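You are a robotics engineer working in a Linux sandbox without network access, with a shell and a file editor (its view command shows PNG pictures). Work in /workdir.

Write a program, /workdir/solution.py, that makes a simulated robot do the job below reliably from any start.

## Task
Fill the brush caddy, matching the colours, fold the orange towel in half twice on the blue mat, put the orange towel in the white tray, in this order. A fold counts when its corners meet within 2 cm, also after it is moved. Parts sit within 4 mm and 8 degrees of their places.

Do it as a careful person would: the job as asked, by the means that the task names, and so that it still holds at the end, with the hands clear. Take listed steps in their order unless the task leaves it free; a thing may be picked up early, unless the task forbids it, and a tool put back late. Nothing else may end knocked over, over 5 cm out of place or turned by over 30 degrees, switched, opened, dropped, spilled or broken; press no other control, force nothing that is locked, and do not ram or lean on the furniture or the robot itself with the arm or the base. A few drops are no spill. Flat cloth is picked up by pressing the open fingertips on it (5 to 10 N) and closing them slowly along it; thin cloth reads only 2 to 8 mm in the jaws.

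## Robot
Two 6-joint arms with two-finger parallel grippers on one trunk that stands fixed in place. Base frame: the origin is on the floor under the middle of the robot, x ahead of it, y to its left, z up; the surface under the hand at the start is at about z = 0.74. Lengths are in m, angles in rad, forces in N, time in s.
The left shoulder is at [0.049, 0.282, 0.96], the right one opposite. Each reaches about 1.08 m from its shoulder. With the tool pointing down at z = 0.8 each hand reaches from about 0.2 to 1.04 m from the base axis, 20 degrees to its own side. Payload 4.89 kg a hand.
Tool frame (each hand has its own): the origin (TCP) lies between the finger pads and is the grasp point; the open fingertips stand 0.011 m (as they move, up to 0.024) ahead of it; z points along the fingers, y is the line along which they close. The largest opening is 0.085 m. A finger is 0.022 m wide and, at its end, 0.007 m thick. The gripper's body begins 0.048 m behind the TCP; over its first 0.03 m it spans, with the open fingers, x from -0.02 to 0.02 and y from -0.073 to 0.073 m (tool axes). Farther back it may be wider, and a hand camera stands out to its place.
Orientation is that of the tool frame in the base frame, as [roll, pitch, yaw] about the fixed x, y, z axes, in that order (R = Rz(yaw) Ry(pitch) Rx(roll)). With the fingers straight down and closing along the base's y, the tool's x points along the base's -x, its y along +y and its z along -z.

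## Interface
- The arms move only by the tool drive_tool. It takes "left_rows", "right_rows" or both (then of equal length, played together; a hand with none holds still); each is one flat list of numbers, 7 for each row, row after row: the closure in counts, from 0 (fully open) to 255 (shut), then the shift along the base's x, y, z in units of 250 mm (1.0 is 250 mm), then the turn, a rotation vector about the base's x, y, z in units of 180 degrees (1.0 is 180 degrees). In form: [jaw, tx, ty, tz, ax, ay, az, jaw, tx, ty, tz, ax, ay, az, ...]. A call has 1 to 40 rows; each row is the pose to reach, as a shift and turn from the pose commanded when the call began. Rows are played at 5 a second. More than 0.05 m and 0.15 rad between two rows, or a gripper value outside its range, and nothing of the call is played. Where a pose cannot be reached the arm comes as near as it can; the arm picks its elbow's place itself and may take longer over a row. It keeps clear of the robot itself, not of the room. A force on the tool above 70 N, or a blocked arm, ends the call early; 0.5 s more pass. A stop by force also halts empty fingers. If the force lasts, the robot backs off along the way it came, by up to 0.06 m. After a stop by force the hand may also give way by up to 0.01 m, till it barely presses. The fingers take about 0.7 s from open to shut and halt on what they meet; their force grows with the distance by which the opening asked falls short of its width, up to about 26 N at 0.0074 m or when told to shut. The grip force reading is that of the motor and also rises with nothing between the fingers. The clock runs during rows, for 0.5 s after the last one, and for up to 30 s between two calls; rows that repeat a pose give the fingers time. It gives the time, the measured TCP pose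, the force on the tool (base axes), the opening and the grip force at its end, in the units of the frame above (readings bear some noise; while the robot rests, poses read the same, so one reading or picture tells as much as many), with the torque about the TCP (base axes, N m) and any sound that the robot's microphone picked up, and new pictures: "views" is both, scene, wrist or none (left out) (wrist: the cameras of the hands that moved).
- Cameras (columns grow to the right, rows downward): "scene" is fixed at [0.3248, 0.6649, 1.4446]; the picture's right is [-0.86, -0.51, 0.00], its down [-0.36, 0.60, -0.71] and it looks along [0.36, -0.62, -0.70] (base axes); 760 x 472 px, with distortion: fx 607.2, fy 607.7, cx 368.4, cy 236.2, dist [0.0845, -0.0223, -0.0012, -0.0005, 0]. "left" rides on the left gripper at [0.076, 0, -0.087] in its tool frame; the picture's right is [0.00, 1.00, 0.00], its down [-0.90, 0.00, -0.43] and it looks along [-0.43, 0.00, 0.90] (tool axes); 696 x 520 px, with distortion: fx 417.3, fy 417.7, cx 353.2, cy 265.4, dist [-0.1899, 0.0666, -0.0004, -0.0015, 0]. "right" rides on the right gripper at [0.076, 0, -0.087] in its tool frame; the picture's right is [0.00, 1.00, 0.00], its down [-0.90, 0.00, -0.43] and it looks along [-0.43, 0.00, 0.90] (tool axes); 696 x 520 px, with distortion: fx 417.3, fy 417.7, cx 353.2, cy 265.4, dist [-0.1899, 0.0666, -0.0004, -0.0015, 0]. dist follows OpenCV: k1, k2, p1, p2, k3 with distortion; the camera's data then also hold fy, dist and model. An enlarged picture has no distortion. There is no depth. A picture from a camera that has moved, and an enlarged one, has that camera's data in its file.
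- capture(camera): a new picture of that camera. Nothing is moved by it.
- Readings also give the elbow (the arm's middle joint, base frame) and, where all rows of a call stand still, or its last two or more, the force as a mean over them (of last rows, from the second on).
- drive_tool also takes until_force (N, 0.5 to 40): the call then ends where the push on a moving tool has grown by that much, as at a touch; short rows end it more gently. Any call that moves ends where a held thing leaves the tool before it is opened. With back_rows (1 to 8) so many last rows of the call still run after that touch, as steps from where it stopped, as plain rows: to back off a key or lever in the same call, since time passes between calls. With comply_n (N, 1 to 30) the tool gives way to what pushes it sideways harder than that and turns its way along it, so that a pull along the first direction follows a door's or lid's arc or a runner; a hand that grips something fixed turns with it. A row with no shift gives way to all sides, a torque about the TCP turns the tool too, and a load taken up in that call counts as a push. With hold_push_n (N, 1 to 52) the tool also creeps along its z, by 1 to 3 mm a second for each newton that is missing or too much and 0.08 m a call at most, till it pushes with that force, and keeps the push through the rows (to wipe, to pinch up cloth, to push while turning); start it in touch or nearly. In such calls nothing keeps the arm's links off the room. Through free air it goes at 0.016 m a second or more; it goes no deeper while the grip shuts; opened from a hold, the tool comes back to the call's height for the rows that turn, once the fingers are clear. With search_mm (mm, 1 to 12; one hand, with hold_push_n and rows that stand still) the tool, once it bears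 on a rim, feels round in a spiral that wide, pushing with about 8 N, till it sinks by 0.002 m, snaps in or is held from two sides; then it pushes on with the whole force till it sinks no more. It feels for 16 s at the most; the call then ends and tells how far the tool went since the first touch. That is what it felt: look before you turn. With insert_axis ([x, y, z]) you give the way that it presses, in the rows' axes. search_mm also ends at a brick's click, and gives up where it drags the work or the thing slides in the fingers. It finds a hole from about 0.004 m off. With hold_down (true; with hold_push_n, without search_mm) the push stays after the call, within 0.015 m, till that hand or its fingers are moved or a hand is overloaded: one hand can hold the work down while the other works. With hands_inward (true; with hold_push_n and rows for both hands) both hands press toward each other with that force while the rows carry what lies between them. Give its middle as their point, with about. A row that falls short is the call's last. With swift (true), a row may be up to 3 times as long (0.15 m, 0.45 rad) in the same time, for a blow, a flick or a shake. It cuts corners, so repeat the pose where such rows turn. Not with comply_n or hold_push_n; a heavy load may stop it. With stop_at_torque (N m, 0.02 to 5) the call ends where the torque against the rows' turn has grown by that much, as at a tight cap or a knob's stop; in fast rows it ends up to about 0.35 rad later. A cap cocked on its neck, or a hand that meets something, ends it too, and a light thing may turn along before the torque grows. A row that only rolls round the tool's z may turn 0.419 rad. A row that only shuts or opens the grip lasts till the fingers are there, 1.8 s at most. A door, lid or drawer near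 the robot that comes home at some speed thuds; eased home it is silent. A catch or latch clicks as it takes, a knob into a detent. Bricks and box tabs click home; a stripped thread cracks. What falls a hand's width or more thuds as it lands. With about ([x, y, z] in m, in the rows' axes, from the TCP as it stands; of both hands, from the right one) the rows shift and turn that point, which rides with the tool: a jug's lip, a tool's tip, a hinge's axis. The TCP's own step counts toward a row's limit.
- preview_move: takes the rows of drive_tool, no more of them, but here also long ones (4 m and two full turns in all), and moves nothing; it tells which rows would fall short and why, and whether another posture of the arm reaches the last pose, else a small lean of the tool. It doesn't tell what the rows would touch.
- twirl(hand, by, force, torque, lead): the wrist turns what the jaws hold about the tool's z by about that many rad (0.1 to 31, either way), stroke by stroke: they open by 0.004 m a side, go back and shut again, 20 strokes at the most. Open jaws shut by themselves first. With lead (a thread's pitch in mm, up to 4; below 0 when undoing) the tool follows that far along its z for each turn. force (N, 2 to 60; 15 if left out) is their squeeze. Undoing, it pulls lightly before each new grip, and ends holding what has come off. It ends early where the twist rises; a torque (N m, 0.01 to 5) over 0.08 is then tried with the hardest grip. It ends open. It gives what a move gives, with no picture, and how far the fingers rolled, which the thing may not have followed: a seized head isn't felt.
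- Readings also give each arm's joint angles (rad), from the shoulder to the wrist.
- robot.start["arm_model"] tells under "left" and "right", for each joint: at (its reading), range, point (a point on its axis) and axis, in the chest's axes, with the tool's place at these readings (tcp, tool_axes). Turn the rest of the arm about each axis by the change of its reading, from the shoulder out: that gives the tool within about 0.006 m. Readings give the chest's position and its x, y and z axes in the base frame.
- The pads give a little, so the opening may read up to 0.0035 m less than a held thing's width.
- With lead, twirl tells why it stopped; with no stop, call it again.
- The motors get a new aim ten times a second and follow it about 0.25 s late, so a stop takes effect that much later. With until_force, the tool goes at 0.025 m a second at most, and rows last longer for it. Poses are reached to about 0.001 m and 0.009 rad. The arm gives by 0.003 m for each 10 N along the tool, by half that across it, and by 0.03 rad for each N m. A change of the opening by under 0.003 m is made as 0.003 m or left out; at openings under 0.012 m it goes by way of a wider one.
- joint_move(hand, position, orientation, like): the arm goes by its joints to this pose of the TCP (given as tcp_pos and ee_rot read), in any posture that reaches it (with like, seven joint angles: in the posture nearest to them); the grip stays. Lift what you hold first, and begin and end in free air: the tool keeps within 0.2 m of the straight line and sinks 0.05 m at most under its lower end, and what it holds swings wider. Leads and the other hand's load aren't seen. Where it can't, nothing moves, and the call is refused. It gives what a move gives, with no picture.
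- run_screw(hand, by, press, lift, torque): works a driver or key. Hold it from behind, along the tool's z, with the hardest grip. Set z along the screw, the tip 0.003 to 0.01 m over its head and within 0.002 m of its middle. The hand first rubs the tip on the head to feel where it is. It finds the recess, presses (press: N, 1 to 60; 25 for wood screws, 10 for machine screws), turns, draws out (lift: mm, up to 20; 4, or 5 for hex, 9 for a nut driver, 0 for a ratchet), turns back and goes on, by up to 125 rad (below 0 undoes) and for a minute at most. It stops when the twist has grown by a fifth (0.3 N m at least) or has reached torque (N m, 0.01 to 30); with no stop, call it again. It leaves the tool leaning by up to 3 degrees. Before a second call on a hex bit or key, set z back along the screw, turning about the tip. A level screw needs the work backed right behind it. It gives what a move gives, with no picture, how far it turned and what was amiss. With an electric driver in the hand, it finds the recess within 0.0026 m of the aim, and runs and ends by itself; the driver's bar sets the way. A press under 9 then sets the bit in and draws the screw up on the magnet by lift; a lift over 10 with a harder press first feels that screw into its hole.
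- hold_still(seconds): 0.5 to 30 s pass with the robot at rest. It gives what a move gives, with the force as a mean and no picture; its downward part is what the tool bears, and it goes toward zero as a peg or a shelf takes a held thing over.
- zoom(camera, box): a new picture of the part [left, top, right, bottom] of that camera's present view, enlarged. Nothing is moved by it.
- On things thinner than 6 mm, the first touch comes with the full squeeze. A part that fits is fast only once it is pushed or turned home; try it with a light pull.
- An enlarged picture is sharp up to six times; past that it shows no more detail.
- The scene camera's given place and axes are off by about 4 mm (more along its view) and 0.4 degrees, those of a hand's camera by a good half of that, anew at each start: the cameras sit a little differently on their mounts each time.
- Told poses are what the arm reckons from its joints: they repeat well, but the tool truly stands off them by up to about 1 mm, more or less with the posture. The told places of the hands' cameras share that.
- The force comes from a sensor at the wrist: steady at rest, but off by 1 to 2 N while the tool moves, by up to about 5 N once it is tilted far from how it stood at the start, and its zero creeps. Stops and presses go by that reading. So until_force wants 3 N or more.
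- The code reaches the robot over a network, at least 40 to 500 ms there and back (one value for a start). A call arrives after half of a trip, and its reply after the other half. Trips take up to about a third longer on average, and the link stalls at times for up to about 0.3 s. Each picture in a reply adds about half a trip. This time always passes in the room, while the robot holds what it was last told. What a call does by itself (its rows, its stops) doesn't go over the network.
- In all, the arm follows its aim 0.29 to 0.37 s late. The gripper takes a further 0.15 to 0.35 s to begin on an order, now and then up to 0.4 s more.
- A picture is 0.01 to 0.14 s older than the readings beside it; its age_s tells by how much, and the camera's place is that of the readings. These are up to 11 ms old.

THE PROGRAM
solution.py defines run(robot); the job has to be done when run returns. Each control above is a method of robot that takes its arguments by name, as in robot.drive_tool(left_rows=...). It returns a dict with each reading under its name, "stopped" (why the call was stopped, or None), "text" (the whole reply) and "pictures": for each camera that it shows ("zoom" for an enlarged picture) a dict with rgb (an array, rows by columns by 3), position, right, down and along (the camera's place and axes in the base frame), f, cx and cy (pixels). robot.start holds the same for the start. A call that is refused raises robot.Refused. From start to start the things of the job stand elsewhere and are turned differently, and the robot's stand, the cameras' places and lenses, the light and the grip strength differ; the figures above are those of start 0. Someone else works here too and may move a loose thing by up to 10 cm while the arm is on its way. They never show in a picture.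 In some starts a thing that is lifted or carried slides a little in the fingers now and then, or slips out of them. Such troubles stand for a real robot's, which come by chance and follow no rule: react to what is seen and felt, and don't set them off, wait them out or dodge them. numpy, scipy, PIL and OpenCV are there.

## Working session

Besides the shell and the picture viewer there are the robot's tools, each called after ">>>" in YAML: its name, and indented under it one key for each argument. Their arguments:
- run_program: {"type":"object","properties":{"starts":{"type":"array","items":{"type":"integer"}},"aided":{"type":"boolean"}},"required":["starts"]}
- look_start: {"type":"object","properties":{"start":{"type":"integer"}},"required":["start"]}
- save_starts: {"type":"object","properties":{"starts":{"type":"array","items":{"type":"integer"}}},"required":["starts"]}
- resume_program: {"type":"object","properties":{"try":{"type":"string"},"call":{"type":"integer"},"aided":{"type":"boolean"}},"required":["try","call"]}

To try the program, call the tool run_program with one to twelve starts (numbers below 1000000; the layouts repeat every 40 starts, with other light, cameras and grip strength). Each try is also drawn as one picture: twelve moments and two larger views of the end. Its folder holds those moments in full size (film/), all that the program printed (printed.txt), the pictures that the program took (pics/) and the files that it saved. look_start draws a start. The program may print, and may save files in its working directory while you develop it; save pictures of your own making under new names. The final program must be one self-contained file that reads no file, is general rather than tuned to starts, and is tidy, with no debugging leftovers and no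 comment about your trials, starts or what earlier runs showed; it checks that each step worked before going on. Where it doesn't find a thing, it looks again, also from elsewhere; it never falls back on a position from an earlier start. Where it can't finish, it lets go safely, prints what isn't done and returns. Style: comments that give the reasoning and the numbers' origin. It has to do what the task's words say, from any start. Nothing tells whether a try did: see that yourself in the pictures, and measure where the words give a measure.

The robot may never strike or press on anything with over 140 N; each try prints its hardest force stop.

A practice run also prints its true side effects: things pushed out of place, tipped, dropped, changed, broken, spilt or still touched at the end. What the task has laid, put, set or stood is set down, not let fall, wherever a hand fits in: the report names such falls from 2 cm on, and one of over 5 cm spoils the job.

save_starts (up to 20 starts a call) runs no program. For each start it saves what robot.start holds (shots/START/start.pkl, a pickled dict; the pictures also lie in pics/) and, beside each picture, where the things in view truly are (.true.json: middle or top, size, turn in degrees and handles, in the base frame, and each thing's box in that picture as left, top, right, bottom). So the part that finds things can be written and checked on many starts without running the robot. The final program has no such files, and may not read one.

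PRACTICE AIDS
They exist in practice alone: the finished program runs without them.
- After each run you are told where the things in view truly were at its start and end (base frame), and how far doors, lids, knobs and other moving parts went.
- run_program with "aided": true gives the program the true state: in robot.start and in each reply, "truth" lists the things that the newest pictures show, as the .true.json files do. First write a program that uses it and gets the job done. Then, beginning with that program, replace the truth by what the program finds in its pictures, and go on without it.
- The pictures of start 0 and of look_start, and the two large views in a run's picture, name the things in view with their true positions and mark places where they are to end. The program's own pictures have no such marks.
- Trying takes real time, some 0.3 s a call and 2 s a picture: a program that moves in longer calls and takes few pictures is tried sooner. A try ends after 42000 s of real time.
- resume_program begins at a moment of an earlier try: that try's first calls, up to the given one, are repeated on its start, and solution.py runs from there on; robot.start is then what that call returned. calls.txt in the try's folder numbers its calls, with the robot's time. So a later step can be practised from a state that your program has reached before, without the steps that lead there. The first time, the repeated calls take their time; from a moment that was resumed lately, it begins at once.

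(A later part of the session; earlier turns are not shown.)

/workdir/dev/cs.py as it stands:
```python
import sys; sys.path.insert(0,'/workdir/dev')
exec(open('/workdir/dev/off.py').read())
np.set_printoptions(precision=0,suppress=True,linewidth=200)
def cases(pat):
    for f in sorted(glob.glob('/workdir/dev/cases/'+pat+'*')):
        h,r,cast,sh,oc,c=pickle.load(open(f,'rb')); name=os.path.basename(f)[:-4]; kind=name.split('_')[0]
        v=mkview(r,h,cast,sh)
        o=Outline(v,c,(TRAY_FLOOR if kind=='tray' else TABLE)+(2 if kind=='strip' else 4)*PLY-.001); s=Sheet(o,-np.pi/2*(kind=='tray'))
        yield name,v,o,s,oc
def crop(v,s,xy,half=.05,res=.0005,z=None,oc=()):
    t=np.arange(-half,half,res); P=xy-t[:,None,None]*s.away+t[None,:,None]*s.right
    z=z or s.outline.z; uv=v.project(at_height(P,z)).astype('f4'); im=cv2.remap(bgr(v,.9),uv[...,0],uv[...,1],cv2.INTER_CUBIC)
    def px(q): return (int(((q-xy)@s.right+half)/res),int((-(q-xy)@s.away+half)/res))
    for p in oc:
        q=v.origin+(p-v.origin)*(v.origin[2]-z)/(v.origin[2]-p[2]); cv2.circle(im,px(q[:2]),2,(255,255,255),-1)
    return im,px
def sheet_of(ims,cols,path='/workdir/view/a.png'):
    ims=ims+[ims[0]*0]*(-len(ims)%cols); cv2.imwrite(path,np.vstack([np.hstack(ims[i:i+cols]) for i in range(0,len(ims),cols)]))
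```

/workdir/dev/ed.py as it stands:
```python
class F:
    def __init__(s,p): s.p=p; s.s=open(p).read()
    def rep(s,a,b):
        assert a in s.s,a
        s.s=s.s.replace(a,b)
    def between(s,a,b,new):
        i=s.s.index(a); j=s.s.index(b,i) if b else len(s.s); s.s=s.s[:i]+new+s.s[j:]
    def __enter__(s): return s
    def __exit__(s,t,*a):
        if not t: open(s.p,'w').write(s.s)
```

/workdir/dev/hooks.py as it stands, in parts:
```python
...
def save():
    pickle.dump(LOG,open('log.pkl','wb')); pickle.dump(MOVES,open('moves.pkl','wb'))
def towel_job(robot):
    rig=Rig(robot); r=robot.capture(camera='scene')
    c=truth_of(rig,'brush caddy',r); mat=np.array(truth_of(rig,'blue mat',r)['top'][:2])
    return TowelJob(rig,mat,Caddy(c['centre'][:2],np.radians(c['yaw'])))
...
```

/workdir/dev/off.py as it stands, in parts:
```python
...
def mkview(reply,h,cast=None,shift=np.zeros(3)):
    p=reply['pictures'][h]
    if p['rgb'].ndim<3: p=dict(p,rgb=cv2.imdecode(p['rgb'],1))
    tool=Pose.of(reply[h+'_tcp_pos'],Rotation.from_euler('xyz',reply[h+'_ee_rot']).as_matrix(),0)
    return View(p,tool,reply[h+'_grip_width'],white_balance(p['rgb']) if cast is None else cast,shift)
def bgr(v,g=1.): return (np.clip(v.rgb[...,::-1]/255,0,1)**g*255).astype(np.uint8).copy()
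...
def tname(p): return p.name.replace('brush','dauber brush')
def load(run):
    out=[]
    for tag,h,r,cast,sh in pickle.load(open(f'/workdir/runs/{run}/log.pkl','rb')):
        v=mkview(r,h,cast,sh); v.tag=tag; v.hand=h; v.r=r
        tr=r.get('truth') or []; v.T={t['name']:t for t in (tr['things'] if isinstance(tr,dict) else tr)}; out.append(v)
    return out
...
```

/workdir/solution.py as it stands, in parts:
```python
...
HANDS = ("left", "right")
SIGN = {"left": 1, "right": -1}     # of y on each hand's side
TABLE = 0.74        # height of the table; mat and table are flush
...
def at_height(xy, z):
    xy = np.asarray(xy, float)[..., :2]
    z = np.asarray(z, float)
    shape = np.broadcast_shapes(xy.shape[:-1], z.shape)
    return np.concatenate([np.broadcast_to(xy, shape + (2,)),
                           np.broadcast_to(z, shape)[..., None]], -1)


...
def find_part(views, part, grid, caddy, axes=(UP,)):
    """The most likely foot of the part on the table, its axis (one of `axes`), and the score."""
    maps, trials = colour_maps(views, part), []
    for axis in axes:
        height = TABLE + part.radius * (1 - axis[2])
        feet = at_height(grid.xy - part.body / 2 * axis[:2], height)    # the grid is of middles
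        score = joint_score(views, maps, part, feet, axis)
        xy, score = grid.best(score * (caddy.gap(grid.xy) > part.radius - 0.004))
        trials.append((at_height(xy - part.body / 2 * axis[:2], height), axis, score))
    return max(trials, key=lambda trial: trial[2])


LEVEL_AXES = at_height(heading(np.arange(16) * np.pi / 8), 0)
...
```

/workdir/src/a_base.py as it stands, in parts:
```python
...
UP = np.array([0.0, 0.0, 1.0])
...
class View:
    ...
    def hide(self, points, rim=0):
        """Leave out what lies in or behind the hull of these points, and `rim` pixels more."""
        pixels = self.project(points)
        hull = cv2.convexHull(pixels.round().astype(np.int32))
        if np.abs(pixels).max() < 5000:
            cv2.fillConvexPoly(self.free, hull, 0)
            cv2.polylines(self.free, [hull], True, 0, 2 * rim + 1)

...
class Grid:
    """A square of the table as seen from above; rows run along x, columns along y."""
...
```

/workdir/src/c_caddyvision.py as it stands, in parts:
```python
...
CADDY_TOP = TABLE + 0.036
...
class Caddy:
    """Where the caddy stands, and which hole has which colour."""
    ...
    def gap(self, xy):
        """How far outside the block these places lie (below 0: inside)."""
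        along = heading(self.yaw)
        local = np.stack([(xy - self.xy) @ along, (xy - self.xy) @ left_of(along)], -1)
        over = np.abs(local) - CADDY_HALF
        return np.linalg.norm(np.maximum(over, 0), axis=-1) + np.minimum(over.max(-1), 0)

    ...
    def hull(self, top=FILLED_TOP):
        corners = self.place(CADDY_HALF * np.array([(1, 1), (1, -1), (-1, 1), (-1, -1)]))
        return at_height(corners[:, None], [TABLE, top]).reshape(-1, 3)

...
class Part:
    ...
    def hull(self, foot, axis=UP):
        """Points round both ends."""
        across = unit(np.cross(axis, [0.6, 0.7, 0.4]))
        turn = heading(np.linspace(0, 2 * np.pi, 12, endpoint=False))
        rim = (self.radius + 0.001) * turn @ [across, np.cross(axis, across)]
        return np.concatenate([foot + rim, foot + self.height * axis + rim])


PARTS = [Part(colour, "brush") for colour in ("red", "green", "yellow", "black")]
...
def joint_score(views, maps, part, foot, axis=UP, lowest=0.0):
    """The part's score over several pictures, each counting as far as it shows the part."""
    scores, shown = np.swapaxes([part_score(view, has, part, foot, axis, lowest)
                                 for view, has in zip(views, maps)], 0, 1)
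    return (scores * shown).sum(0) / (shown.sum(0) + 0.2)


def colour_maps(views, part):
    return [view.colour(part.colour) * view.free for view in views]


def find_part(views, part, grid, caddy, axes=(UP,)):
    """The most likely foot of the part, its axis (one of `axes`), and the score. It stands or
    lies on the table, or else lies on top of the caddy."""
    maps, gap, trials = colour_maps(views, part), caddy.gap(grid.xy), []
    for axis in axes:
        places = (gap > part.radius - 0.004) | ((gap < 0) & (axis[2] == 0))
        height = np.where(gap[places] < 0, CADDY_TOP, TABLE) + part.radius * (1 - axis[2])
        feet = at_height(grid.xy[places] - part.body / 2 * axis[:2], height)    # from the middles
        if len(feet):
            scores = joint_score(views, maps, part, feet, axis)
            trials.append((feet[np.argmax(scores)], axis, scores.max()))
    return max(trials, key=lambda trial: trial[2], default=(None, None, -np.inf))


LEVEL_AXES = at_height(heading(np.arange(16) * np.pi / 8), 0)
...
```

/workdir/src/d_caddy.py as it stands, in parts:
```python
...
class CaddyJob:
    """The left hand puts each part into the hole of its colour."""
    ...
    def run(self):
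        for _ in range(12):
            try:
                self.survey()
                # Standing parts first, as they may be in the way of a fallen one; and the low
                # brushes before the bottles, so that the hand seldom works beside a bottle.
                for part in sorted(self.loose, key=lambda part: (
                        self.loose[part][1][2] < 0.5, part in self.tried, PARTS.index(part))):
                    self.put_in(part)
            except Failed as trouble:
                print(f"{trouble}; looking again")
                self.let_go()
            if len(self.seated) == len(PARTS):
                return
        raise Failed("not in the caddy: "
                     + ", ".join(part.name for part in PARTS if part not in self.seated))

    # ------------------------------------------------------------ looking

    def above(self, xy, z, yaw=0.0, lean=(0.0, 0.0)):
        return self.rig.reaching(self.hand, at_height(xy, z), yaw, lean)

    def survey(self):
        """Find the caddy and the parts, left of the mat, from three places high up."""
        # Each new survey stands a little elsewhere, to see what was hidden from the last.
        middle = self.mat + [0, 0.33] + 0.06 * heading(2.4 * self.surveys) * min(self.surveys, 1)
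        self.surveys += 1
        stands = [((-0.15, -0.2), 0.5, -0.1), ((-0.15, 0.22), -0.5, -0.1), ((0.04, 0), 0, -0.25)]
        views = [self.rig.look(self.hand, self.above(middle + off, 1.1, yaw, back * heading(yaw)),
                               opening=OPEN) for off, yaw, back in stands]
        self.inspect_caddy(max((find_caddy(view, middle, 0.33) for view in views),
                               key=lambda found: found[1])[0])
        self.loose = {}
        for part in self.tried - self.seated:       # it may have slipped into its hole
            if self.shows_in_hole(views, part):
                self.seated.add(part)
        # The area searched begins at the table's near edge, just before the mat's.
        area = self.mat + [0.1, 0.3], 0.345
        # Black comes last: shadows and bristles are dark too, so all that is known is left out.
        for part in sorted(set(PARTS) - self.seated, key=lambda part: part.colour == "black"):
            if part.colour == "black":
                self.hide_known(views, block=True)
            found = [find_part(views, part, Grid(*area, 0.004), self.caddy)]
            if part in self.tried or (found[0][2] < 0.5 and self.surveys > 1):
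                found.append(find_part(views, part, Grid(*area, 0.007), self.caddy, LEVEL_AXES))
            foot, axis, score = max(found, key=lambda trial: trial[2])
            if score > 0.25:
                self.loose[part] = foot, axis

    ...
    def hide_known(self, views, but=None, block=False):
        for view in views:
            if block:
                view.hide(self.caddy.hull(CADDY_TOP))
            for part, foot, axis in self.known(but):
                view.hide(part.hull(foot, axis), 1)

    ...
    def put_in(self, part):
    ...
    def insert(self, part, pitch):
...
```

```bash
cd /workdir && python3 - <<'E'
import sys; sys.path.insert(0,'dev')
from ed import F
with F('src/c_caddyvision.py') as f:
    f.rep('''            scores = joint_score(views, maps, part, feet, axis)
''','''            # On the caddy, the part's own ring alone scores about 0.2.
            scores = joint_score(views, maps, part, feet, axis) - 0.2 * (gap[places] < 0)
''')
E
cat > dev/s62.py <<'E'
exec(open('/workdir/dev/cs.py').read())
np.set_printoptions(precision=3); p=PARTS[3]
for run in sorted(glob.glob('runs/078*')+glob.glob('runs/069*')):
    L=pickle.load(open(f'{run}/log.pkl','rb')); n=0
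    for i in range(0,len(L)-3):
        if all(L[i+k][0].endswith('survey') and L[i+k][1]=='left' for k in range(3)) and n<3:
            n+=1; T={}
            for j in range(i,i+4): r=L[j][2]; T.update({t['name']:t for t in (r['truth']['things'] if isinstance(r['truth'],dict) else r['truth'])})
            cad=Caddy(T['brush caddy']['centre'][:2],np.radians(T['brush caddy']['yaw'])); out=[]; c=np.array(T[tname(p)]['centre']); mat=np.array(T['blue mat']['top'][:2])
            vs=[mkview(L[j][2],'left',L[j][3],L[j][4]) for j in (i,i+1,i+2)]
            for q in PARTS:
                if q is not p:
                    for v in vs: v.hide(q.hull(np.array(T[tname(q)]['centre'])-q.height/2*UP),1)
            for blk in (0,1):
                if blk:
                    for v in vs: v.hide(cad.hull(CADDY_TOP))
                for ax,st in(([UP],.004),(LEVEL_AXES,.007)):
                    f,a,s=find_part(vs,p,Grid(cad.xy,.13,st),cad,ax); out.append('%.2f d%.0f'%(s,1e3*np.linalg.norm(f+a*p.height/2-c)))
            print(run[-3:],i,c[2],' | '.join(out))
E
python3 dev/s62.py
```

```text
125 3 0.784 0.05 d350 | 0.06 d297 | 0.04 d149 | 0.06 d167
127 3 0.784 0.03 d110 | 0.06 d180 | 0.03 d165 | 0.04 d140
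142 3 0.784 0.11 d469 | 0.13 d444 | 0.16 d418 | 0.34 d357
158 3 0.784 0.05 d434 | 0.06 d297 | 0.07 d408 | 0.06 d416
158 25 0.789 0.31 d32 | 0.36 d16 | 0.34 d24 | 0.30 d21
158 33 0.789 0.26 d30 | 0.44 d11 | 0.33 d30 | 0.35 d18
171 3 0.784 0.08 d158 | 0.11 d299 | 0.07 d129 | 0.04 d163
178 3 0.784 0.08 d407 | 0.14 d420 | 0.11 d397 | 0.14 d420
180 3 0.784 0.02 d324 | 0.06 d240 | 0.00 d249 | 0.01 d207
180 34 0.792 0.02 d99 | 0.23 d15 | 0.00 d181 | 0.00 d129
181 3 0.784 0.15 d291 | 0.09 d395 | 0.15 d291 | 0.08 d291
182 3 0.784 0.11 d449 | 0.21 d469 | 0.16 d423 | 0.26 d365
184 3 0.784 0.06 d282 | 0.10 d230 | 0.02 d146 | 0.05 d58
185 3 0.784 0.08 d386 | 0.08 d410 | 0.08 d386 | 0.08 d410
185 29 0.792 0.18 d79 | 0.24 d68 | 0.16 d104 | 0.25 d14
185 40 0.792 0.22 d59 | 0.20 d74 | 0.15 d54 | 0.16 d16
191 3 0.784 0.73 d3 | 0.28 d36 | 0.73 d3 | 0.28 d36
198 3 0.784 0.04 d324 | 0.05 d323 | 0.03 d260 | 0.03 d229
198 27 0.792 0.14 d99 | 0.18 d98 | 0.11 d50 | 0.20 d7
199 3 0.784 0.04 d307 | 0.06 d317 | 0.02 d321 | 0.03 d311
199 24 0.784 0.04 d316 | 0.05 d238 | 0.00 d388 | 0.00 d391
199 40 0.784 0.04 d223 | 0.04 d242 | 0.02 d243 | 0.02 d254
```

```bash
cd /workdir && python3 - <<'E'
import sys; sys.path.insert(0,'dev')
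from ed import F
with F('src/d_caddy.py') as f:
    f.rep("self.hide_known(views, block=True)","self.hide_known(views, block=part not in self.tried)")
import pickle
L=pickle.load(open('runs/069_start158/log.pkl','rb')); print(L[25][2]['time_s'])
E
awk '$2>120 && $2<140' runs/069_start158/calls.txt | tr '\n' ';'
cat > dev/x16.py <<'E'
def run(robot):
    st=dict(robot.start); st['arm_model']={h:{'point':[[.06,SIGN[h]*.42,0]]} for h in HANDS}
    st['pictures']={h:robot.capture(camera=h)['pictures'][h] for h in HANDS}; robot.start=st
    j=towel_job(robot); j.rig.far_limit=j.mat[0]+.16
    job=CaddyJob(j.rig,j.mat); job.tried=set(PARTS[:4]); job.seated=set(PARTS[:3]); job.surveys=1
    job.caddy=Caddy(j.caddy.xy,j.caddy.yaw,['red','green','yellow','teal','black','purple'])
    try: job.run()
    finally: save()
E
cat src/*.py dev/hooks.py dev/x16.py > solution.py
```

```text
144.0
44 120.6 s drive_tool;45 123.7 s drive_tool;46 127.0 s drive_tool;47 129.0 s drive_tool;48 132.7 s drive_tool;49 134.7 s drive_tool;50 136.9 s drive_tool;51 139.4 s drive_tool;
```

>>> resume_program:
  try: "069_start158"
  call: 51
  aided: true

```text
start 158: the program ran to its end; ended at 355 s after 74 calls; force stops 0; side effects: none; picture: runs/085_start158/film.png
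truly, at the start (base frame, m): brush caddy middle [0.893, 0.123, 0.758], turned -23.0 degrees; red dauber brush middle [0.89, 0.334, 0.784], turned -108.0 degrees; green dauber brush middle [0.786, 0.319, 0.784], turned 120.0 degrees; yellow dauber brush middle [0.709, 0.168, 0.784], turned -170.0 degrees; black dauber brush middle [0.632, 0.277, 0.784], turned 101.0 degrees; teal bottle middle [0.704, 0.418, 0.79], turned -168.0 degrees; purple bottle middle [0.632, 0.188, 0.79], turned 67.0 degrees; orange towel middle [0.842, -0.17, 0.759], its own corners [[0.775, -0.082, 0.743], [0.769, -0.203, 0.743], [0.857, -0.317, 0.743], [0.821, -0.081, 0.77]], 30% lying open; blue mat top [0.795, -0.13, 0.74], turned 90.0 degrees; tray top [0.755, -0.48, 0.744], turned -90.0 degrees
truly, at the end (base frame, m): brush caddy middle [0.893, 0.122, 0.758], turned -22.0 degrees; red dauber brush middle [0.831, 0.117, 0.792], turned -121.0 degrees; green dauber brush middle [0.882, 0.095, 0.792], turned 108.0 degrees; yellow dauber brush middle [0.934, 0.074, 0.792], turned -170.0 degrees; black dauber brush middle [0.903, 0.147, 0.792], turned -78.0 degrees; teal bottle middle [0.85, 0.168, 0.798], turned -134.0 degrees; purple bottle middle [0.956, 0.126, 0.798], turned 36.0 degrees; orange towel middle [0.842, -0.17, 0.759], its own corners [[0.775, -0.082, 0.743], [0.769, -0.203, 0.743], [0.857, -0.317, 0.743], [0.821, -0.081, 0.77]], 30% lying open; blue mat top [0.795, -0.13, 0.74], turned 90.0 degrees; tray top [0.755, -0.48, 0.744], turned -90.0 degrees; white tray middle [0.755, -0.48, 0.755], turned -90.0 degrees
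the hand can't get at the black brush or its hole; looking again
```

```bash
cd /workdir && cat > dev/s63.py <<'E'
exec(open('/workdir/dev/cs.py').read())
np.set_printoptions(precision=3)
L=pickle.load(open(f'runs/{sys.argv[1]}/log.pkl','rb')); last=None; ims=[]
for i,(tag,h,r,cast,sh) in enumerate(L):
    T={t['name']:t for t in (r['truth']['things'] if isinstance(r['truth'],dict) else r['truth'])}
    b=T.get('black dauber brush')
    if tag!=last: print(i,'%.0f'%r['time_s'],tag,np.array(r['left_tcp_pos'])[:2],b and np.array(b['centre']))
    if i in(3,4,5): ims.append(cv2.resize(bgr(mkview(r,h,cast,sh))[20:340,190:510],(400,400)))
    last=tag
sheet_of(ims,3)
E
python3 dev/s63.py 085_start158
```

```text
0 144 survey [0.6  0.04] [0.844 0.191 0.789]
3 157 survey/inspect_caddy [0.892 0.122] [0.844 0.191 0.789]
4 164 put_in/locate [0.709 0.418] [0.844 0.191 0.789]
6 180 put_in/insert [0.852 0.17 ] [0.844 0.191 0.789]
8 203 put_in [0.853 0.17 ] [0.913 0.437 0.753]
9 208 put_in/locate [0.63 0.19] [0.913 0.437 0.753]
11 225 put_in/insert [0.953 0.129] [0.913 0.437 0.753]
13 240 put_in [0.955 0.127] [0.913 0.437 0.753]
14 244 survey [ 0.649 -0.06 ] [0.913 0.437 0.753]
17 255 survey/inspect_caddy [0.893 0.121] [0.913 0.437 0.753]
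18 260 put_in/locate [0.903 0.39 ] [0.913 0.437 0.753]
20 291 put_in/stand_up/locate [0.763 0.417] [0.795 0.432 0.753]
22 325 put_in/locate [0.782 0.451] [0.795 0.422 0.784]
24 340 put_in/insert [0.903 0.148] [0.904 0.147 0.919]
26 355 put_in [0.902 0.146] [0.903 0.147 0.792]
```

View /workdir/view/a.png

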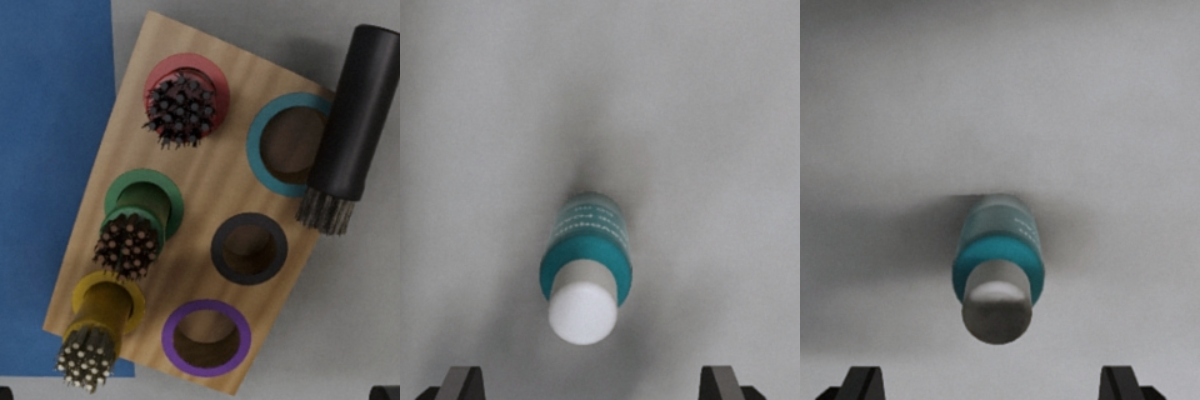

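```bash
cd /workdir && python3 - <<'E'
import sys; sys.path.insert(0,'dev')
from ed import F
with F('src/c_caddyvision.py') as f:
    f.between('''    maps, gap, trials = colour_maps''','''\n\nLEVEL_AXES''','''    maps, trials = colour_maps(views, part), []
    on_caddy = caddy.gap(grid.xy) < part.radius - 0.004
    for axis in axes:
        height = np.where(on_caddy, CADDY_TOP, TABLE) + part.radius * (1 - axis[2])
        feet = at_height(grid.xy - part.body / 2 * axis[:2], height)    # the grid is of middles
        # On the caddy the part's own ring alone scores about 0.2.
        scores = joint_score(views, maps, part, feet, axis) - on_caddy * (1 if axis[2] else 0.2)
        trials.append((feet.reshape(-1, 3)[scores.argmax()], axis, scores.max()))
    return max(trials, key=lambda trial: trial[2])
''')
with F('src/d_caddy.py') as f:
    f.between('''                # Standing parts first''','''                    self.put_in(part)''','''                for part in sorted(self.loose, key=self.rank):
''')
    f.rep('''    # ------------------------------------------------------------ looking
''','''    def rank(self, part):
        """A part that lies on the caddy comes first, as it covers holes. Then those that stand, as
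        they may be in the way of a fallen one; and the low brushes before the bottles, so that
        the hand seldom works beside a bottle."""
        foot, axis = self.loose[part]
        return foot[2] < CADDY_TOP, axis[2] < 0.5, part in self.tried, PARTS.index(part)

    # ------------------------------------------------------------ looking
''')
E
cat src/*.py dev/hooks.py dev/x16.py > solution.py
```

```text
(no output)
```

>>> resume_program:
  try: "069_start158"
  call: 51
  aided: true

```text
start 158: the program ran to its end; ended at 335 s after 70 calls; force stops 0; side effects: none; picture: runs/086_start158/film.png
truly, at the start (base frame, m): brush caddy middle [0.893, 0.123, 0.758], turned -23.0 degrees; red dauber brush middle [0.89, 0.334, 0.784], turned -108.0 degrees; green dauber brush middle [0.786, 0.319, 0.784], turned 120.0 degrees; yellow dauber brush middle [0.709, 0.168, 0.784], turned -170.0 degrees; black dauber brush middle [0.632, 0.277, 0.784], turned 101.0 degrees; teal bottle middle [0.704, 0.418, 0.79], turned -168.0 degrees; purple bottle middle [0.632, 0.188, 0.79], turned 67.0 degrees; orange towel middle [0.842, -0.17, 0.759], its own corners [[0.775, -0.082, 0.743], [0.769, -0.203, 0.743], [0.857, -0.317, 0.743], [0.821, -0.081, 0.77]], 30% lying open; blue mat top [0.795, -0.13, 0.74], turned 90.0 degrees; tray top [0.755, -0.48, 0.744], turned -90.0 degrees
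truly, at the end (base frame, m): brush caddy middle [0.893, 0.122, 0.758], turned -23.0 degrees; red dauber brush middle [0.831, 0.118, 0.792], turned -121.0 degrees; green dauber brush middle [0.883, 0.096, 0.792], turned 107.0 degrees; yellow dauber brush middle [0.934, 0.074, 0.792], turned -170.0 degrees; black dauber brush middle [0.905, 0.149, 0.792], turned 49.0 degrees; teal bottle middle [0.852, 0.17, 0.798], turned -134.0 degrees; purple bottle middle [0.956, 0.126, 0.798], turned 29.0 degrees; orange towel middle [0.842, -0.17, 0.759], its own corners [[0.775, -0.082, 0.743], [0.769, -0.203, 0.743], [0.857, -0.317, 0.743], [0.821, -0.081, 0.77]], 30% lying open; blue mat top [0.795, -0.13, 0.74], turned 90.0 degrees; tray top [0.755, -0.48, 0.744], turned -90.0 degrees; white tray middle [0.755, -0.48, 0.755], turned -90.0 degrees
```

```bash
cd /workdir && python3 dev/s63.py 086_start158
```

```text
0 145 survey [0.6   0.041] [1.032 0.247 0.753]
3 157 survey/inspect_caddy [0.893 0.123] [1.032 0.247 0.753]
4 162 put_in/locate [0.707 0.419] [1.032 0.247 0.753]
6 178 put_in/insert [0.853 0.171] [1.032 0.247 0.753]
8 194 put_in [0.852 0.17 ] [1.032 0.247 0.753]
9 199 put_in/locate [0.631 0.19 ] [1.032 0.247 0.753]
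11 216 put_in/insert [0.954 0.129] [1.032 0.247 0.753]
13 230 put_in [0.955 0.126] [1.032 0.247 0.753]
14 232 put_in/locate [1.028 0.281] [1.032 0.247 0.753]
16 264 put_in/stand_up/locate [0.764 0.328] [0.796 0.318 0.753]
18 304 put_in/locate [0.787 0.344] [0.795 0.314 0.784]
20 320 put_in/insert [0.904 0.147] [0.905 0.147 0.919]
22 334 put_in [0.904 0.148] [0.905 0.149 0.792]
```

```bash
cd /workdir && wc -l src/*.py && cat src/a_base.py src/b_rig.py
```

```text
   244 src/a_base.py
   224 src/b_rig.py
   262 src/c_caddyvision.py
   396 src/d_caddy.py
   226 src/e_towelvision.py
   727 src/f_towel.py
    29 src/g_run.py
  2108 total
"""Fill the brush caddy, fold the orange towel twice on the mat, put it in the tray.

Everything is found with the two wrist cameras. Lengths are in m, angles in rad,
places in the base frame.
"""
import itertools

import cv2
import numpy as np
from scipy import ndimage, optimize, spatial
from scipy.spatial.transform import Rotation

HANDS = ("left", "right")
SIGN = {"left": 1, "right": -1}     # of y on each hand's side
TABLE = 0.74        # height of the table; mat and table are flush
OPEN = 0.085        # largest opening of the jaws
UP = np.array([0.0, 0.0, 1.0])


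class Failed(Exception):
    """A step did not work; the text says what was seen or felt."""


# ---------------------------------------------------------------- geometry

def unit(v):
    v = np.asarray(v, float)
    return v / np.maximum(np.linalg.norm(v, axis=-1, keepdims=True), 1e-9)


def heading(angle):
    return np.stack([np.cos(angle), np.sin(angle)], -1)


def bearing(v):
    return float(np.arctan2(v[1], v[0]))


def left_of(v):
    v = np.asarray(v, float)
    return np.stack([-v[..., 1], v[..., 0]], -1)


def turned(v, angle):
    return np.cos(angle) * v + np.sin(angle) * left_of(v)


def wrap(angle, about=0.0):
    """The same angle, within half a turn of `about`."""
    return (angle - about + np.pi) % (2 * np.pi) - np.pi + about


def at_height(xy, z):
    xy = np.asarray(xy, float)[..., :2]
    z = np.asarray(z, float)
    shape = np.broadcast_shapes(xy.shape[:-1], z.shape)
    return np.concatenate([np.broadcast_to(xy, shape + (2,)),
                           np.broadcast_to(z, shape)[..., None]], -1)


def distance(a, b):
    """Distance as seen from above."""
    return np.linalg.norm(np.asarray(a)[..., :2] - np.asarray(b)[..., :2], axis=-1)


def ramp(x, zero, one):
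    """A soft threshold: 0 at `zero`, 1 at `one`."""
    return np.clip((x - zero) / (one - zero), 0, 1)


def tip_ahead(opening):
    """How far the fingertips stand ahead of the TCP (felt on the table at these openings)."""
    return float(np.interp(opening, [0, 0.025, 0.045, 0.065, OPEN],
                           [0.0245, 0.024, 0.0221, 0.018, 0.0113]))


class Pose:
    """A TCP place with the fingers down, turned by `yaw`, then leant.

    At yaw 0 the jaws close along y and the camera is on the robot's side. The fingers point
    toward the level vector `lean`, whose length is the angle. With `ahead`, `pos` is the
    place of the point that far along the fingers instead of the TCP's.
    """

    def __init__(self, pos, yaw=0.0, lean=(0.0, 0.0), ahead=0.0):
        self.yaw = float(yaw)
        self.lean = np.array(lean, float)
        turn = Rotation.from_rotvec([self.lean[1], -self.lean[0], 0])
        turn = turn * Rotation.from_rotvec(UP * yaw)
        self.rot = turn.as_matrix() @ np.diag([-1.0, 1.0, -1.0])
        self.pos = np.array(pos, float) - ahead * self.rot[:, 2]

    @staticmethod
    def of(pos, rot, near_yaw):
        fingers = rot[:, 2]
        lean = unit(fingers[:2]) * np.arccos(np.clip(-fingers[2], -1, 1))
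        across = Rotation.from_rotvec([-lean[1], lean[0], 0]).apply(rot[:, 1])
        return Pose(pos, wrap(bearing(across) - np.pi / 2, near_yaw), lean)

    def point(self, ahead):
        return self.pos + ahead * self.rot[:, 2]

    def shifted(self, by):
        return Pose(self.pos + by, self.yaw, self.lean)

    def toward(self, other, part):
        return Pose(self.pos + part * (other.pos - self.pos),
                    self.yaw + part * (other.yaw - self.yaw),
                    self.lean + part * (other.lean - self.lean))


def climb(score, start, steps, rounds=4):
    """Hill climbing on a grid that is halved `rounds` times. Gives the best place and score."""
    best, steps = np.array(start, float), np.array(steps, float)
    top = score(best)
    for _ in range(rounds):
        for _ in range(12):
            trials = [best + sign * step for step in np.diag(steps) for sign in (-1, 1)]
            values = [score(trial) for trial in trials]
            if max(values) <= top:
                break
            best, top = trials[int(np.argmax(values))], max(values)
        steps = steps / 2
    return best, top


# ---------------------------------------------------------------- pictures

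# Hue (degrees), its tolerance and the least saturation of each colour after white balance,
# measured on the things themselves under many lights.
COLOURS = {
    "red": (2, 11, 0.28), "yellow": (46, 7, 0.46), "green": (130, 26, 0.18),
    "teal": (185, 15, 0.2), "purple": (274, 26, 0.2),
    "wood": (34, 8, 0.25), "blue": (213, 12, 0.35), "orange": (20, 16, 0.5),
}


def white_balance(rgb):
    """The camera's colour cast, taken from the grey table that fills most of a first picture."""
    pixels = rgb[::4, ::4].reshape(-1, 3).astype(float) + 1
    cast = np.ones(3)
    for greyness in (0.3, 0.15, 0.08):
        even = pixels / cast
        grey = (even.min(1) > (1 - greyness) * even.max(1)) & (even.max(1) > 50)
        if grey.sum() > 200:
            cast = np.median(pixels[grey] / pixels[grey].mean(1, keepdims=True), 0)
    return cast


def finger_boxes(opening):
    """Boxes (tool axes: low corner, high corner) round the finger on the tool's +y side."""
    half, tip = opening / 2, tip_ahead(opening)
    return [((-0.011, half, tip - 0.04), (0.011, half + 0.008, tip)),
            ((-0.011, half, tip - 0.05), (0.011, half + 0.015, tip - 0.018)),
            ((-0.018, max(half - 0.012, 0), tip - 0.075), (0.018, half + 0.03, tip - 0.043))]


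class View:
    """One picture of a wrist camera, with the means to look up places of the room in it."""

    def __init__(self, picture, tool, opening, cast, shift):
        self.tool = tool
        self.origin = np.array(picture["position"]) + tool.rot @ shift
        self.axes = np.array([picture["right"], picture["down"], picture["along"]])
        self.focal = np.array([picture["f"], picture["fy"]])
        self.centre = np.array([picture["cx"], picture["cy"]])
        self.dist = np.array(picture["dist"], float)
        self.rgb = (picture["rgb"] / cast).astype(np.float32)
        soft = cv2.GaussianBlur(self.rgb, (0, 0), 0.8)
        self.hue, self.sat, self.val = cv2.split(cv2.cvtColor(soft, cv2.COLOR_RGB2HSV))
        # In logarithms an edge is as strong in a shadow as in the light; the 8 tames the grain.
        self.log = np.log(soft + 8)
        self.free = np.ones(self.hue.shape, np.float32)
        for (low, high), side in itertools.product(finger_boxes(opening), (1, -1)):
            corners = np.array(list(itertools.product(*zip(low, high)))) * [1, side, 1]
            self.hide(tool.pos + corners @ tool.rot.T, 6)

    def hide(self, points, rim=0):
        """Leave out what lies in or behind the hull of these points, and `rim` pixels more."""
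        pixels = self.project(points)
        hull = cv2.convexHull(pixels.round().astype(np.int32))
        if np.abs(pixels).max() < 5000:
            cv2.fillConvexPoly(self.free, hull, 0)
            cv2.polylines(self.free, [hull], True, 0, 2 * rim + 1)

    def project(self, points):
        seen = (np.asarray(points, float) - self.origin) @ self.axes.T
        flat = seen[..., :2] / np.maximum(seen[..., 2:], 1e-3)
        x, y = flat[..., 0], flat[..., 1]
        r2 = np.minimum(x * x + y * y, 2.0)     # the lens formula holds only inside the picture
        k1, k2, p1, p2, k3 = self.dist
        radial = 1 + r2 * (k1 + r2 * (k2 + r2 * k3))
        skew = np.stack([2 * p1 * x * y + p2 * (r2 + 2 * x * x),
                         2 * p2 * x * y + p1 * (r2 + 2 * y * y)], -1)
        bent = flat * radial[..., None] + skew * (r2 < 2.0)[..., None]
        return np.clip(bent * self.focal + self.centre, -1e4, 1e4)

    def sample(self, image, points):
        """The values of `image` where these places of the room appear; 0 outside the picture."""
        pixels = self.project(points)
        rows, cols = pixels[..., 1].ravel(), pixels[..., 0].ravel()
        layers = image.reshape(image.shape[:2] + (-1,))
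        values = [ndimage.map_coordinates(layers[..., k], [rows, cols], order=1)
                  for k in range(layers.shape[2])]
        return np.stack(values, -1).reshape(pixels.shape[:-1] + image.shape[2:])

    def colour(self, name):
        """For each pixel, from 0 to 1, how well it has this colour."""
        if name in ("black", "dark"):
            grey = self.val[(self.sat < 0.15) & (self.free > 0)]
            share = self.val / (np.percentile(grey, 70) if grey.size > 500 else np.median(self.val))
            has = ramp(share, 0.5, 0.25) * ramp(self.sat, 0.45, 0.3)
            return (has if name == "black" else ramp(share, 0.35, 0.2)).astype(np.float32)
        hue, tolerance, least = COLOURS[name]
        off = np.abs((self.hue - hue + 180) % 360 - 180)
        return ramp(off, 1.25 * tolerance, 0.75 * tolerance) * ramp(self.sat, 0.7 * least, least)

    def edge(self, points, normals):
        """Strength of the colour step across an outline, at each of its points (0 to 1)."""
        pixel = np.linalg.norm(points - self.origin, axis=-1, keepdims=True) / self.focal[0]
        sides = np.stack([points + normals * pixel, points - normals * pixel])
        outer, inner = self.sample(self.log, sides)
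        step = np.linalg.norm(outer - inner, axis=-1)
        return step / (step + 0.4) * self.sample(self.free, sides).min(0)


class Grid:
    """A square of the table as seen from above; rows run along x, columns along y."""

    def __init__(self, centre, half, step):
        self.step = step
        ticks = np.arange(-round(half / step), round(half / step) + 1) * step
        self.xy = np.stack(np.meshgrid(ticks, ticks, indexing="ij"), -1) + centre[:2]

    def best(self, score):
        index = np.unravel_index(np.argmax(score), score.shape)
        return self.xy[index], float(score[index])

    def match(self, image, template):
        """The mean of image times template, with the template's middle on each cell."""
        kernel = (template / np.abs(template).sum()).astype(np.float32)
        return cv2.filter2D(image.astype(np.float32), -1, kernel, borderType=cv2.BORDER_CONSTANT)


def camera_shift(view):
    """How far (tool axes) the camera truly stands off its told place, and how sure that is.

    The told place is off by up to 4 mm, more than a hole's play. The open fingers are always
    in view, dark against the table, so their outline is slid to where the picture has it.
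    """
    # Corners of a pad's outline, fitted to many pictures, and each side's outward direction.
    front, back, tip, inner, outer = 0.0086, -0.0108, 0.0118, 0.0426, 0.0507
    sides = np.array([((front, inner, tip), (front, outer, tip), (1, 0, 1)),
                      ((front, inner, tip), (back, inner, tip), (0, -1, 1)),
                      ((back, inner, tip), (back, inner, tip - 0.036), (-1, -1, 0)),
                      ((front, outer, tip), (front, outer, tip - 0.012), (1, 1, 0))])
    sides = np.concatenate([sides, sides * [1, -1, 1]]) @ view.tool.rot.T
    part = np.linspace(0.15, 0.85, 8)[:, None, None]
    points = view.tool.pos + sides[:, 0] + part * (sides[:, 1] - sides[:, 0])
    rays = unit(points - view.origin)
    normals = unit(sides[:, 2] - rays * np.sum(sides[:, 2] * rays, -1, keepdims=True))
    brightness = view.log.mean(2)

    def score(shift, width):
        moved = points - view.tool.rot @ shift
        both = np.stack([moved + width * normals, moved - width * normals])
        outside, inside = view.sample(brightness, both)
        return np.clip(outside - inside, 0, 1.2).mean()

    coarse = itertools.product(np.arange(-0.006, 0.0061, 0.0015), repeat=3)
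    shift = max(coarse, key=lambda trial: score(trial, 0.001))
    shift, _ = climb(lambda trial: score(trial, 0.0007), shift, [0.0007] * 3, 2)
    return climb(lambda trial: score(trial, 0.0003), shift, [0.0004] * 3, 4)


# ---------------------------------------------------------------- the robot

WRIST = 0.242       # from the TCP back to the wrist's middle, by the arm model


def hand_points(opening):
    """Points all over the fingers, the gripper's body and the camera, in tool axes."""
    boxes = finger_boxes(opening) + [((-0.02, 0, -0.08), (0.02, 0.073, -0.048)),
                                     ((-0.04, 0, -0.2), (0.04, 0.04, -0.08)),
                                     ((0.05, 0, -0.11), (0.1, 0.03, -0.075))]
    points = np.concatenate([
        list(itertools.product(*(np.linspace(a, b, min(2 + int((b - a) / 0.006), 8))
                                 for a, b in zip(low, high)))) for low, high in boxes])
    return np.concatenate([points, points * [1, -1, 1]])


def hands_gap(states):
    """The gap between the two hands, each given as pose and opening; 3 cm at most."""
    if distance(*(pose.pos for pose, _ in states)) > 0.35:
        return 0.03
    one, two = (pose.pos + hand_points(opening)[::3] @ pose.rot.T for pose, opening in states)
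    return min(spatial.KDTree(one).query(two, distance_upper_bound=0.03)[0].min(), 0.03)


class Rig:
    """The two arms: moves along poses, reads the hands and takes calibrated pictures."""

    def __init__(self, robot):
        self.robot = robot
        self.reading = robot.start
        # The x that a raised wrist must not pass, and the y that no wrist may pass to the right.
        self.far_limit, self.right_limit = np.inf, -np.inf
        self.asked, self.axis, self.cast, self.shift, self.sure = {}, {}, {}, {}, {}
        for hand in HANDS:
            self.asked[hand] = self.opening(hand) if self.opening(hand) > 0.012 else 0.0
            first_joint = robot.start["arm_model"][hand]["point"][0]
            self.axis[hand] = np.add(robot.start["chest position"], first_joint)
            self.cast[hand] = white_balance(robot.start["pictures"][hand]["rgb"])
            self.shift[hand], self.sure[hand] = np.zeros(3), 0.0

    def pose(self, hand):
        rot = Rotation.from_euler("xyz", self.reading[hand + "_ee_rot"]).as_matrix()
        joints = self.reading[hand + "_joint angles"]
        # The last joint less the first is about the yaw with its whole turns, mirrored by arm.
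        return Pose.of(self.reading[hand + "_tcp_pos"], rot, SIGN[hand] * (joints[6] - joints[0]))

    def opening(self, hand):
        return self.reading[hand + "_grip_width"]

    def force(self, hand):
        return np.array(self.reading[hand + "_contact_force"])

    def outward(self, hand, xy):
        return unit(np.asarray(xy)[:2] - self.axis[hand][:2])

    def spare_reach(self, hand, pose):
        """How much farther the arm could stretch at this pose. Lengths are the arm model's."""
        wrist = pose.point(-WRIST)
        out = self.outward(hand, wrist)
        pitch = np.arctan2(pose.rot[:2, 2] @ out, -pose.rot[2, 2])
        level = np.sqrt(max(distance(wrist, self.axis[hand]) ** 2 - 0.127 ** 2, 0))
        rise = wrist[2] - self.axis[hand][2]
        return 0.817 - np.hypot(level - 0.1 * np.cos(pitch), rise - 0.1 * np.sin(pitch))

    def spare_fold(self, hand, pose):
        """How much nearer the wrist could come before the arm meets its own shoulder."""
        wrist = pose.point(-WRIST)
        return distance(wrist, self.axis[hand]) - np.interp(wrist[2], [1.0, 1.3], [0.27, 0.21])

    def fits(self, hand, pose):
        wrist = pose.point(-WRIST)
        return (self.spare_reach(hand, pose) > 0.012 and self.spare_fold(hand, pose) > 0.008
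                and (wrist[0] < self.far_limit or wrist[2] < 1.2))

    def reaching(self, hand, pos, yaw=0.0, lean=(0.0, 0.0), ahead=0.0):
        """This pose, leant as far as the arm needs to get there and to keep within its limits."""
        most = np.arcsin(np.clip((pos[1] - self.right_limit) / (WRIST + ahead), -0.7, 1))
        lean = np.minimum(lean, [np.inf, most])
        far_off = distance(Pose(pos, yaw, lean, ahead).point(-WRIST), self.axis[hand]) > 0.4
        outward = self.outward(hand, pos) * (1 if far_off else -1)
        for more in np.arange(0, 1.0, 0.025):
            pose = Pose(pos, yaw, lean + more * outward, ahead)
            if self.fits(hand, pose):
                break
        return pose

    def view(self, hand):
        """The picture of the last reply if it has one of this hand, else a new one."""
        picture = (self.reading.get("pictures") or {}).get(hand)
        if picture is None:
            picture = self.robot.capture(camera=hand)["pictures"][hand]
        state = picture, self.pose(hand), self.opening(hand), self.cast[hand]
        if self.opening(hand) > OPEN - 0.0005 and self.sure[hand] < 0.8:
            shift, sure = camera_shift(View(*state, np.zeros(3)))
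            if sure > max(self.sure[hand], 0.5):
                self.shift[hand], self.sure[hand] = shift, sure
        return View(*state, self.shift[hand])

    def rows(self, paths, speed, turn, least=1):
        """Cut the legs into rows, each a pose and an opening for every hand, kept in step."""
        now = {hand: (self.pose(hand), self.asked[hand]) for hand in paths}
        rows = []
        for leg in zip(*paths.values()):
            goal, count = {}, least
            for hand, (pose, opening) in zip(paths, leg):
                old, asked = now[hand]
                pose = pose or old
                goal[hand] = (pose, asked if opening is None else opening)
                angle = np.hypot(pose.yaw - old.yaw, np.linalg.norm(pose.lean - old.lean))
                seconds = max(np.linalg.norm(pose.pos - old.pos) / speed, angle / turn)
                count = max(count, int(np.ceil(5 * seconds - 1e-6)))
            for part in np.arange(1, count + 1) / count:
                rows.append({hand: (now[hand][0].toward(goal[hand][0], part),
                                    now[hand][1] + part * (goal[hand][1] - now[hand][1]))
                             for hand in paths})
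            now = goal
        return rows

    def clear_rows(self, rows):
        """As many rows as keep the hands apart. The robot's own guard leaves out the fingers."""
        now = {hand: (self.pose(hand), self.opening(hand)) for hand in HANDS}
        least = min(hands_gap(now.values()) - 0.003, 0.015)
        return list(itertools.takewhile(
            lambda row: hands_gap({**now, **row}.values()) > least, rows))

    def can(self, paths):
        """Would the arms get along these paths, clear of the body and of each other?"""
        rows = self.rows(paths, speed=0.24, turn=0.7)
        if len(self.clear_rows(rows)) < len(rows):
            return False
        rows = self.rows(paths, speed=2.5, turn=5.0)
        try:
            reply = self.robot.preview_move(**{hand + "_rows": [
                number for row in rows for number in self.row(self.pose(hand), *row[hand])]
                for hand in paths})
        except self.robot.Refused:
            return False
        return "fall short" not in reply["text"]

    def move(self, paths, speed=0.24, turn=0.7, least=1, rest=0, roughly=False, **options):
        """Take each hand through its list of (pose, opening); None keeps either as it is.

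        A leg takes `least` rows or more, and `rest` rows end the path. The top speeds are just
        under the 0.05 m and 0.15 rad that a row may have. A move by feel gives whether it was
        stopped; any other has to arrive, unless `roughly` will do.
        """
        wanted = self.rows(paths, speed, turn, least)
        rows = self.clear_rows(wanted)
        if len(rows) < len(wanted) and not roughly:
            raise Failed("the hands would meet")
        rows += rows[-1:] * rest
        base = {hand: self.pose(hand) for hand in paths}
        by_feel = "until_force" in options or "hold_push_n" in options
        while rows:
            # A call has 40 rows at most; its turns stay under half a turn to be unambiguous.
            call = list(itertools.takewhile(
                lambda row: all(abs(row[hand][0].yaw - base[hand].yaw) < 2.5 for hand in paths),
                rows[:40]))
            rows = rows[len(call):]
            arguments = {key: value for key, value in options.items()
                         if key != "views" or not rows}
            for hand in paths:
                arguments[hand + "_rows"] = [
                    number for row in call for number in self.row(base[hand], *row[hand])]
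            try:
                self.reading = self.robot.drive_tool(**arguments)
            except self.robot.Refused as refusal:
                raise Failed(f"a move was refused: {refusal}") from None
            for hand in paths:
                base[hand], self.asked[hand] = call[-1][hand]
            short = max(np.linalg.norm(self.pose(hand).pos - base[hand].pos) for hand in paths)
            if self.reading["stopped"] or (short > 0.012 and not by_feel):
                if by_feel or roughly:
                    return True
                raise Failed(self.reading["stopped"] or "a hand didn't get where it was sent")
        return False

    @staticmethod
    def row(base, pose, opening):
        jaw = round(255 * (1 - min(opening, OPEN) / OPEN))
        turn = Rotation.from_matrix(pose.rot @ base.rot.T).as_rotvec()
        return [jaw, *map(float, (pose.pos - base.pos) / 0.25), *map(float, turn / np.pi)]

    def go(self, hand, *poses, opening=None, **options):
        """One hand through these poses; the opening changes on the first leg."""
        return self.move({hand: [(pose, opening) for pose in poses or [None]]}, **options)

    def look(self, hand, *poses, opening=None):
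        """Go there, come to rest so that picture and pose agree, and take a picture."""
        self.go(hand, *poses, opening=opening, rest=1, roughly=True, views="wrist")
        return self.view(hand)
```

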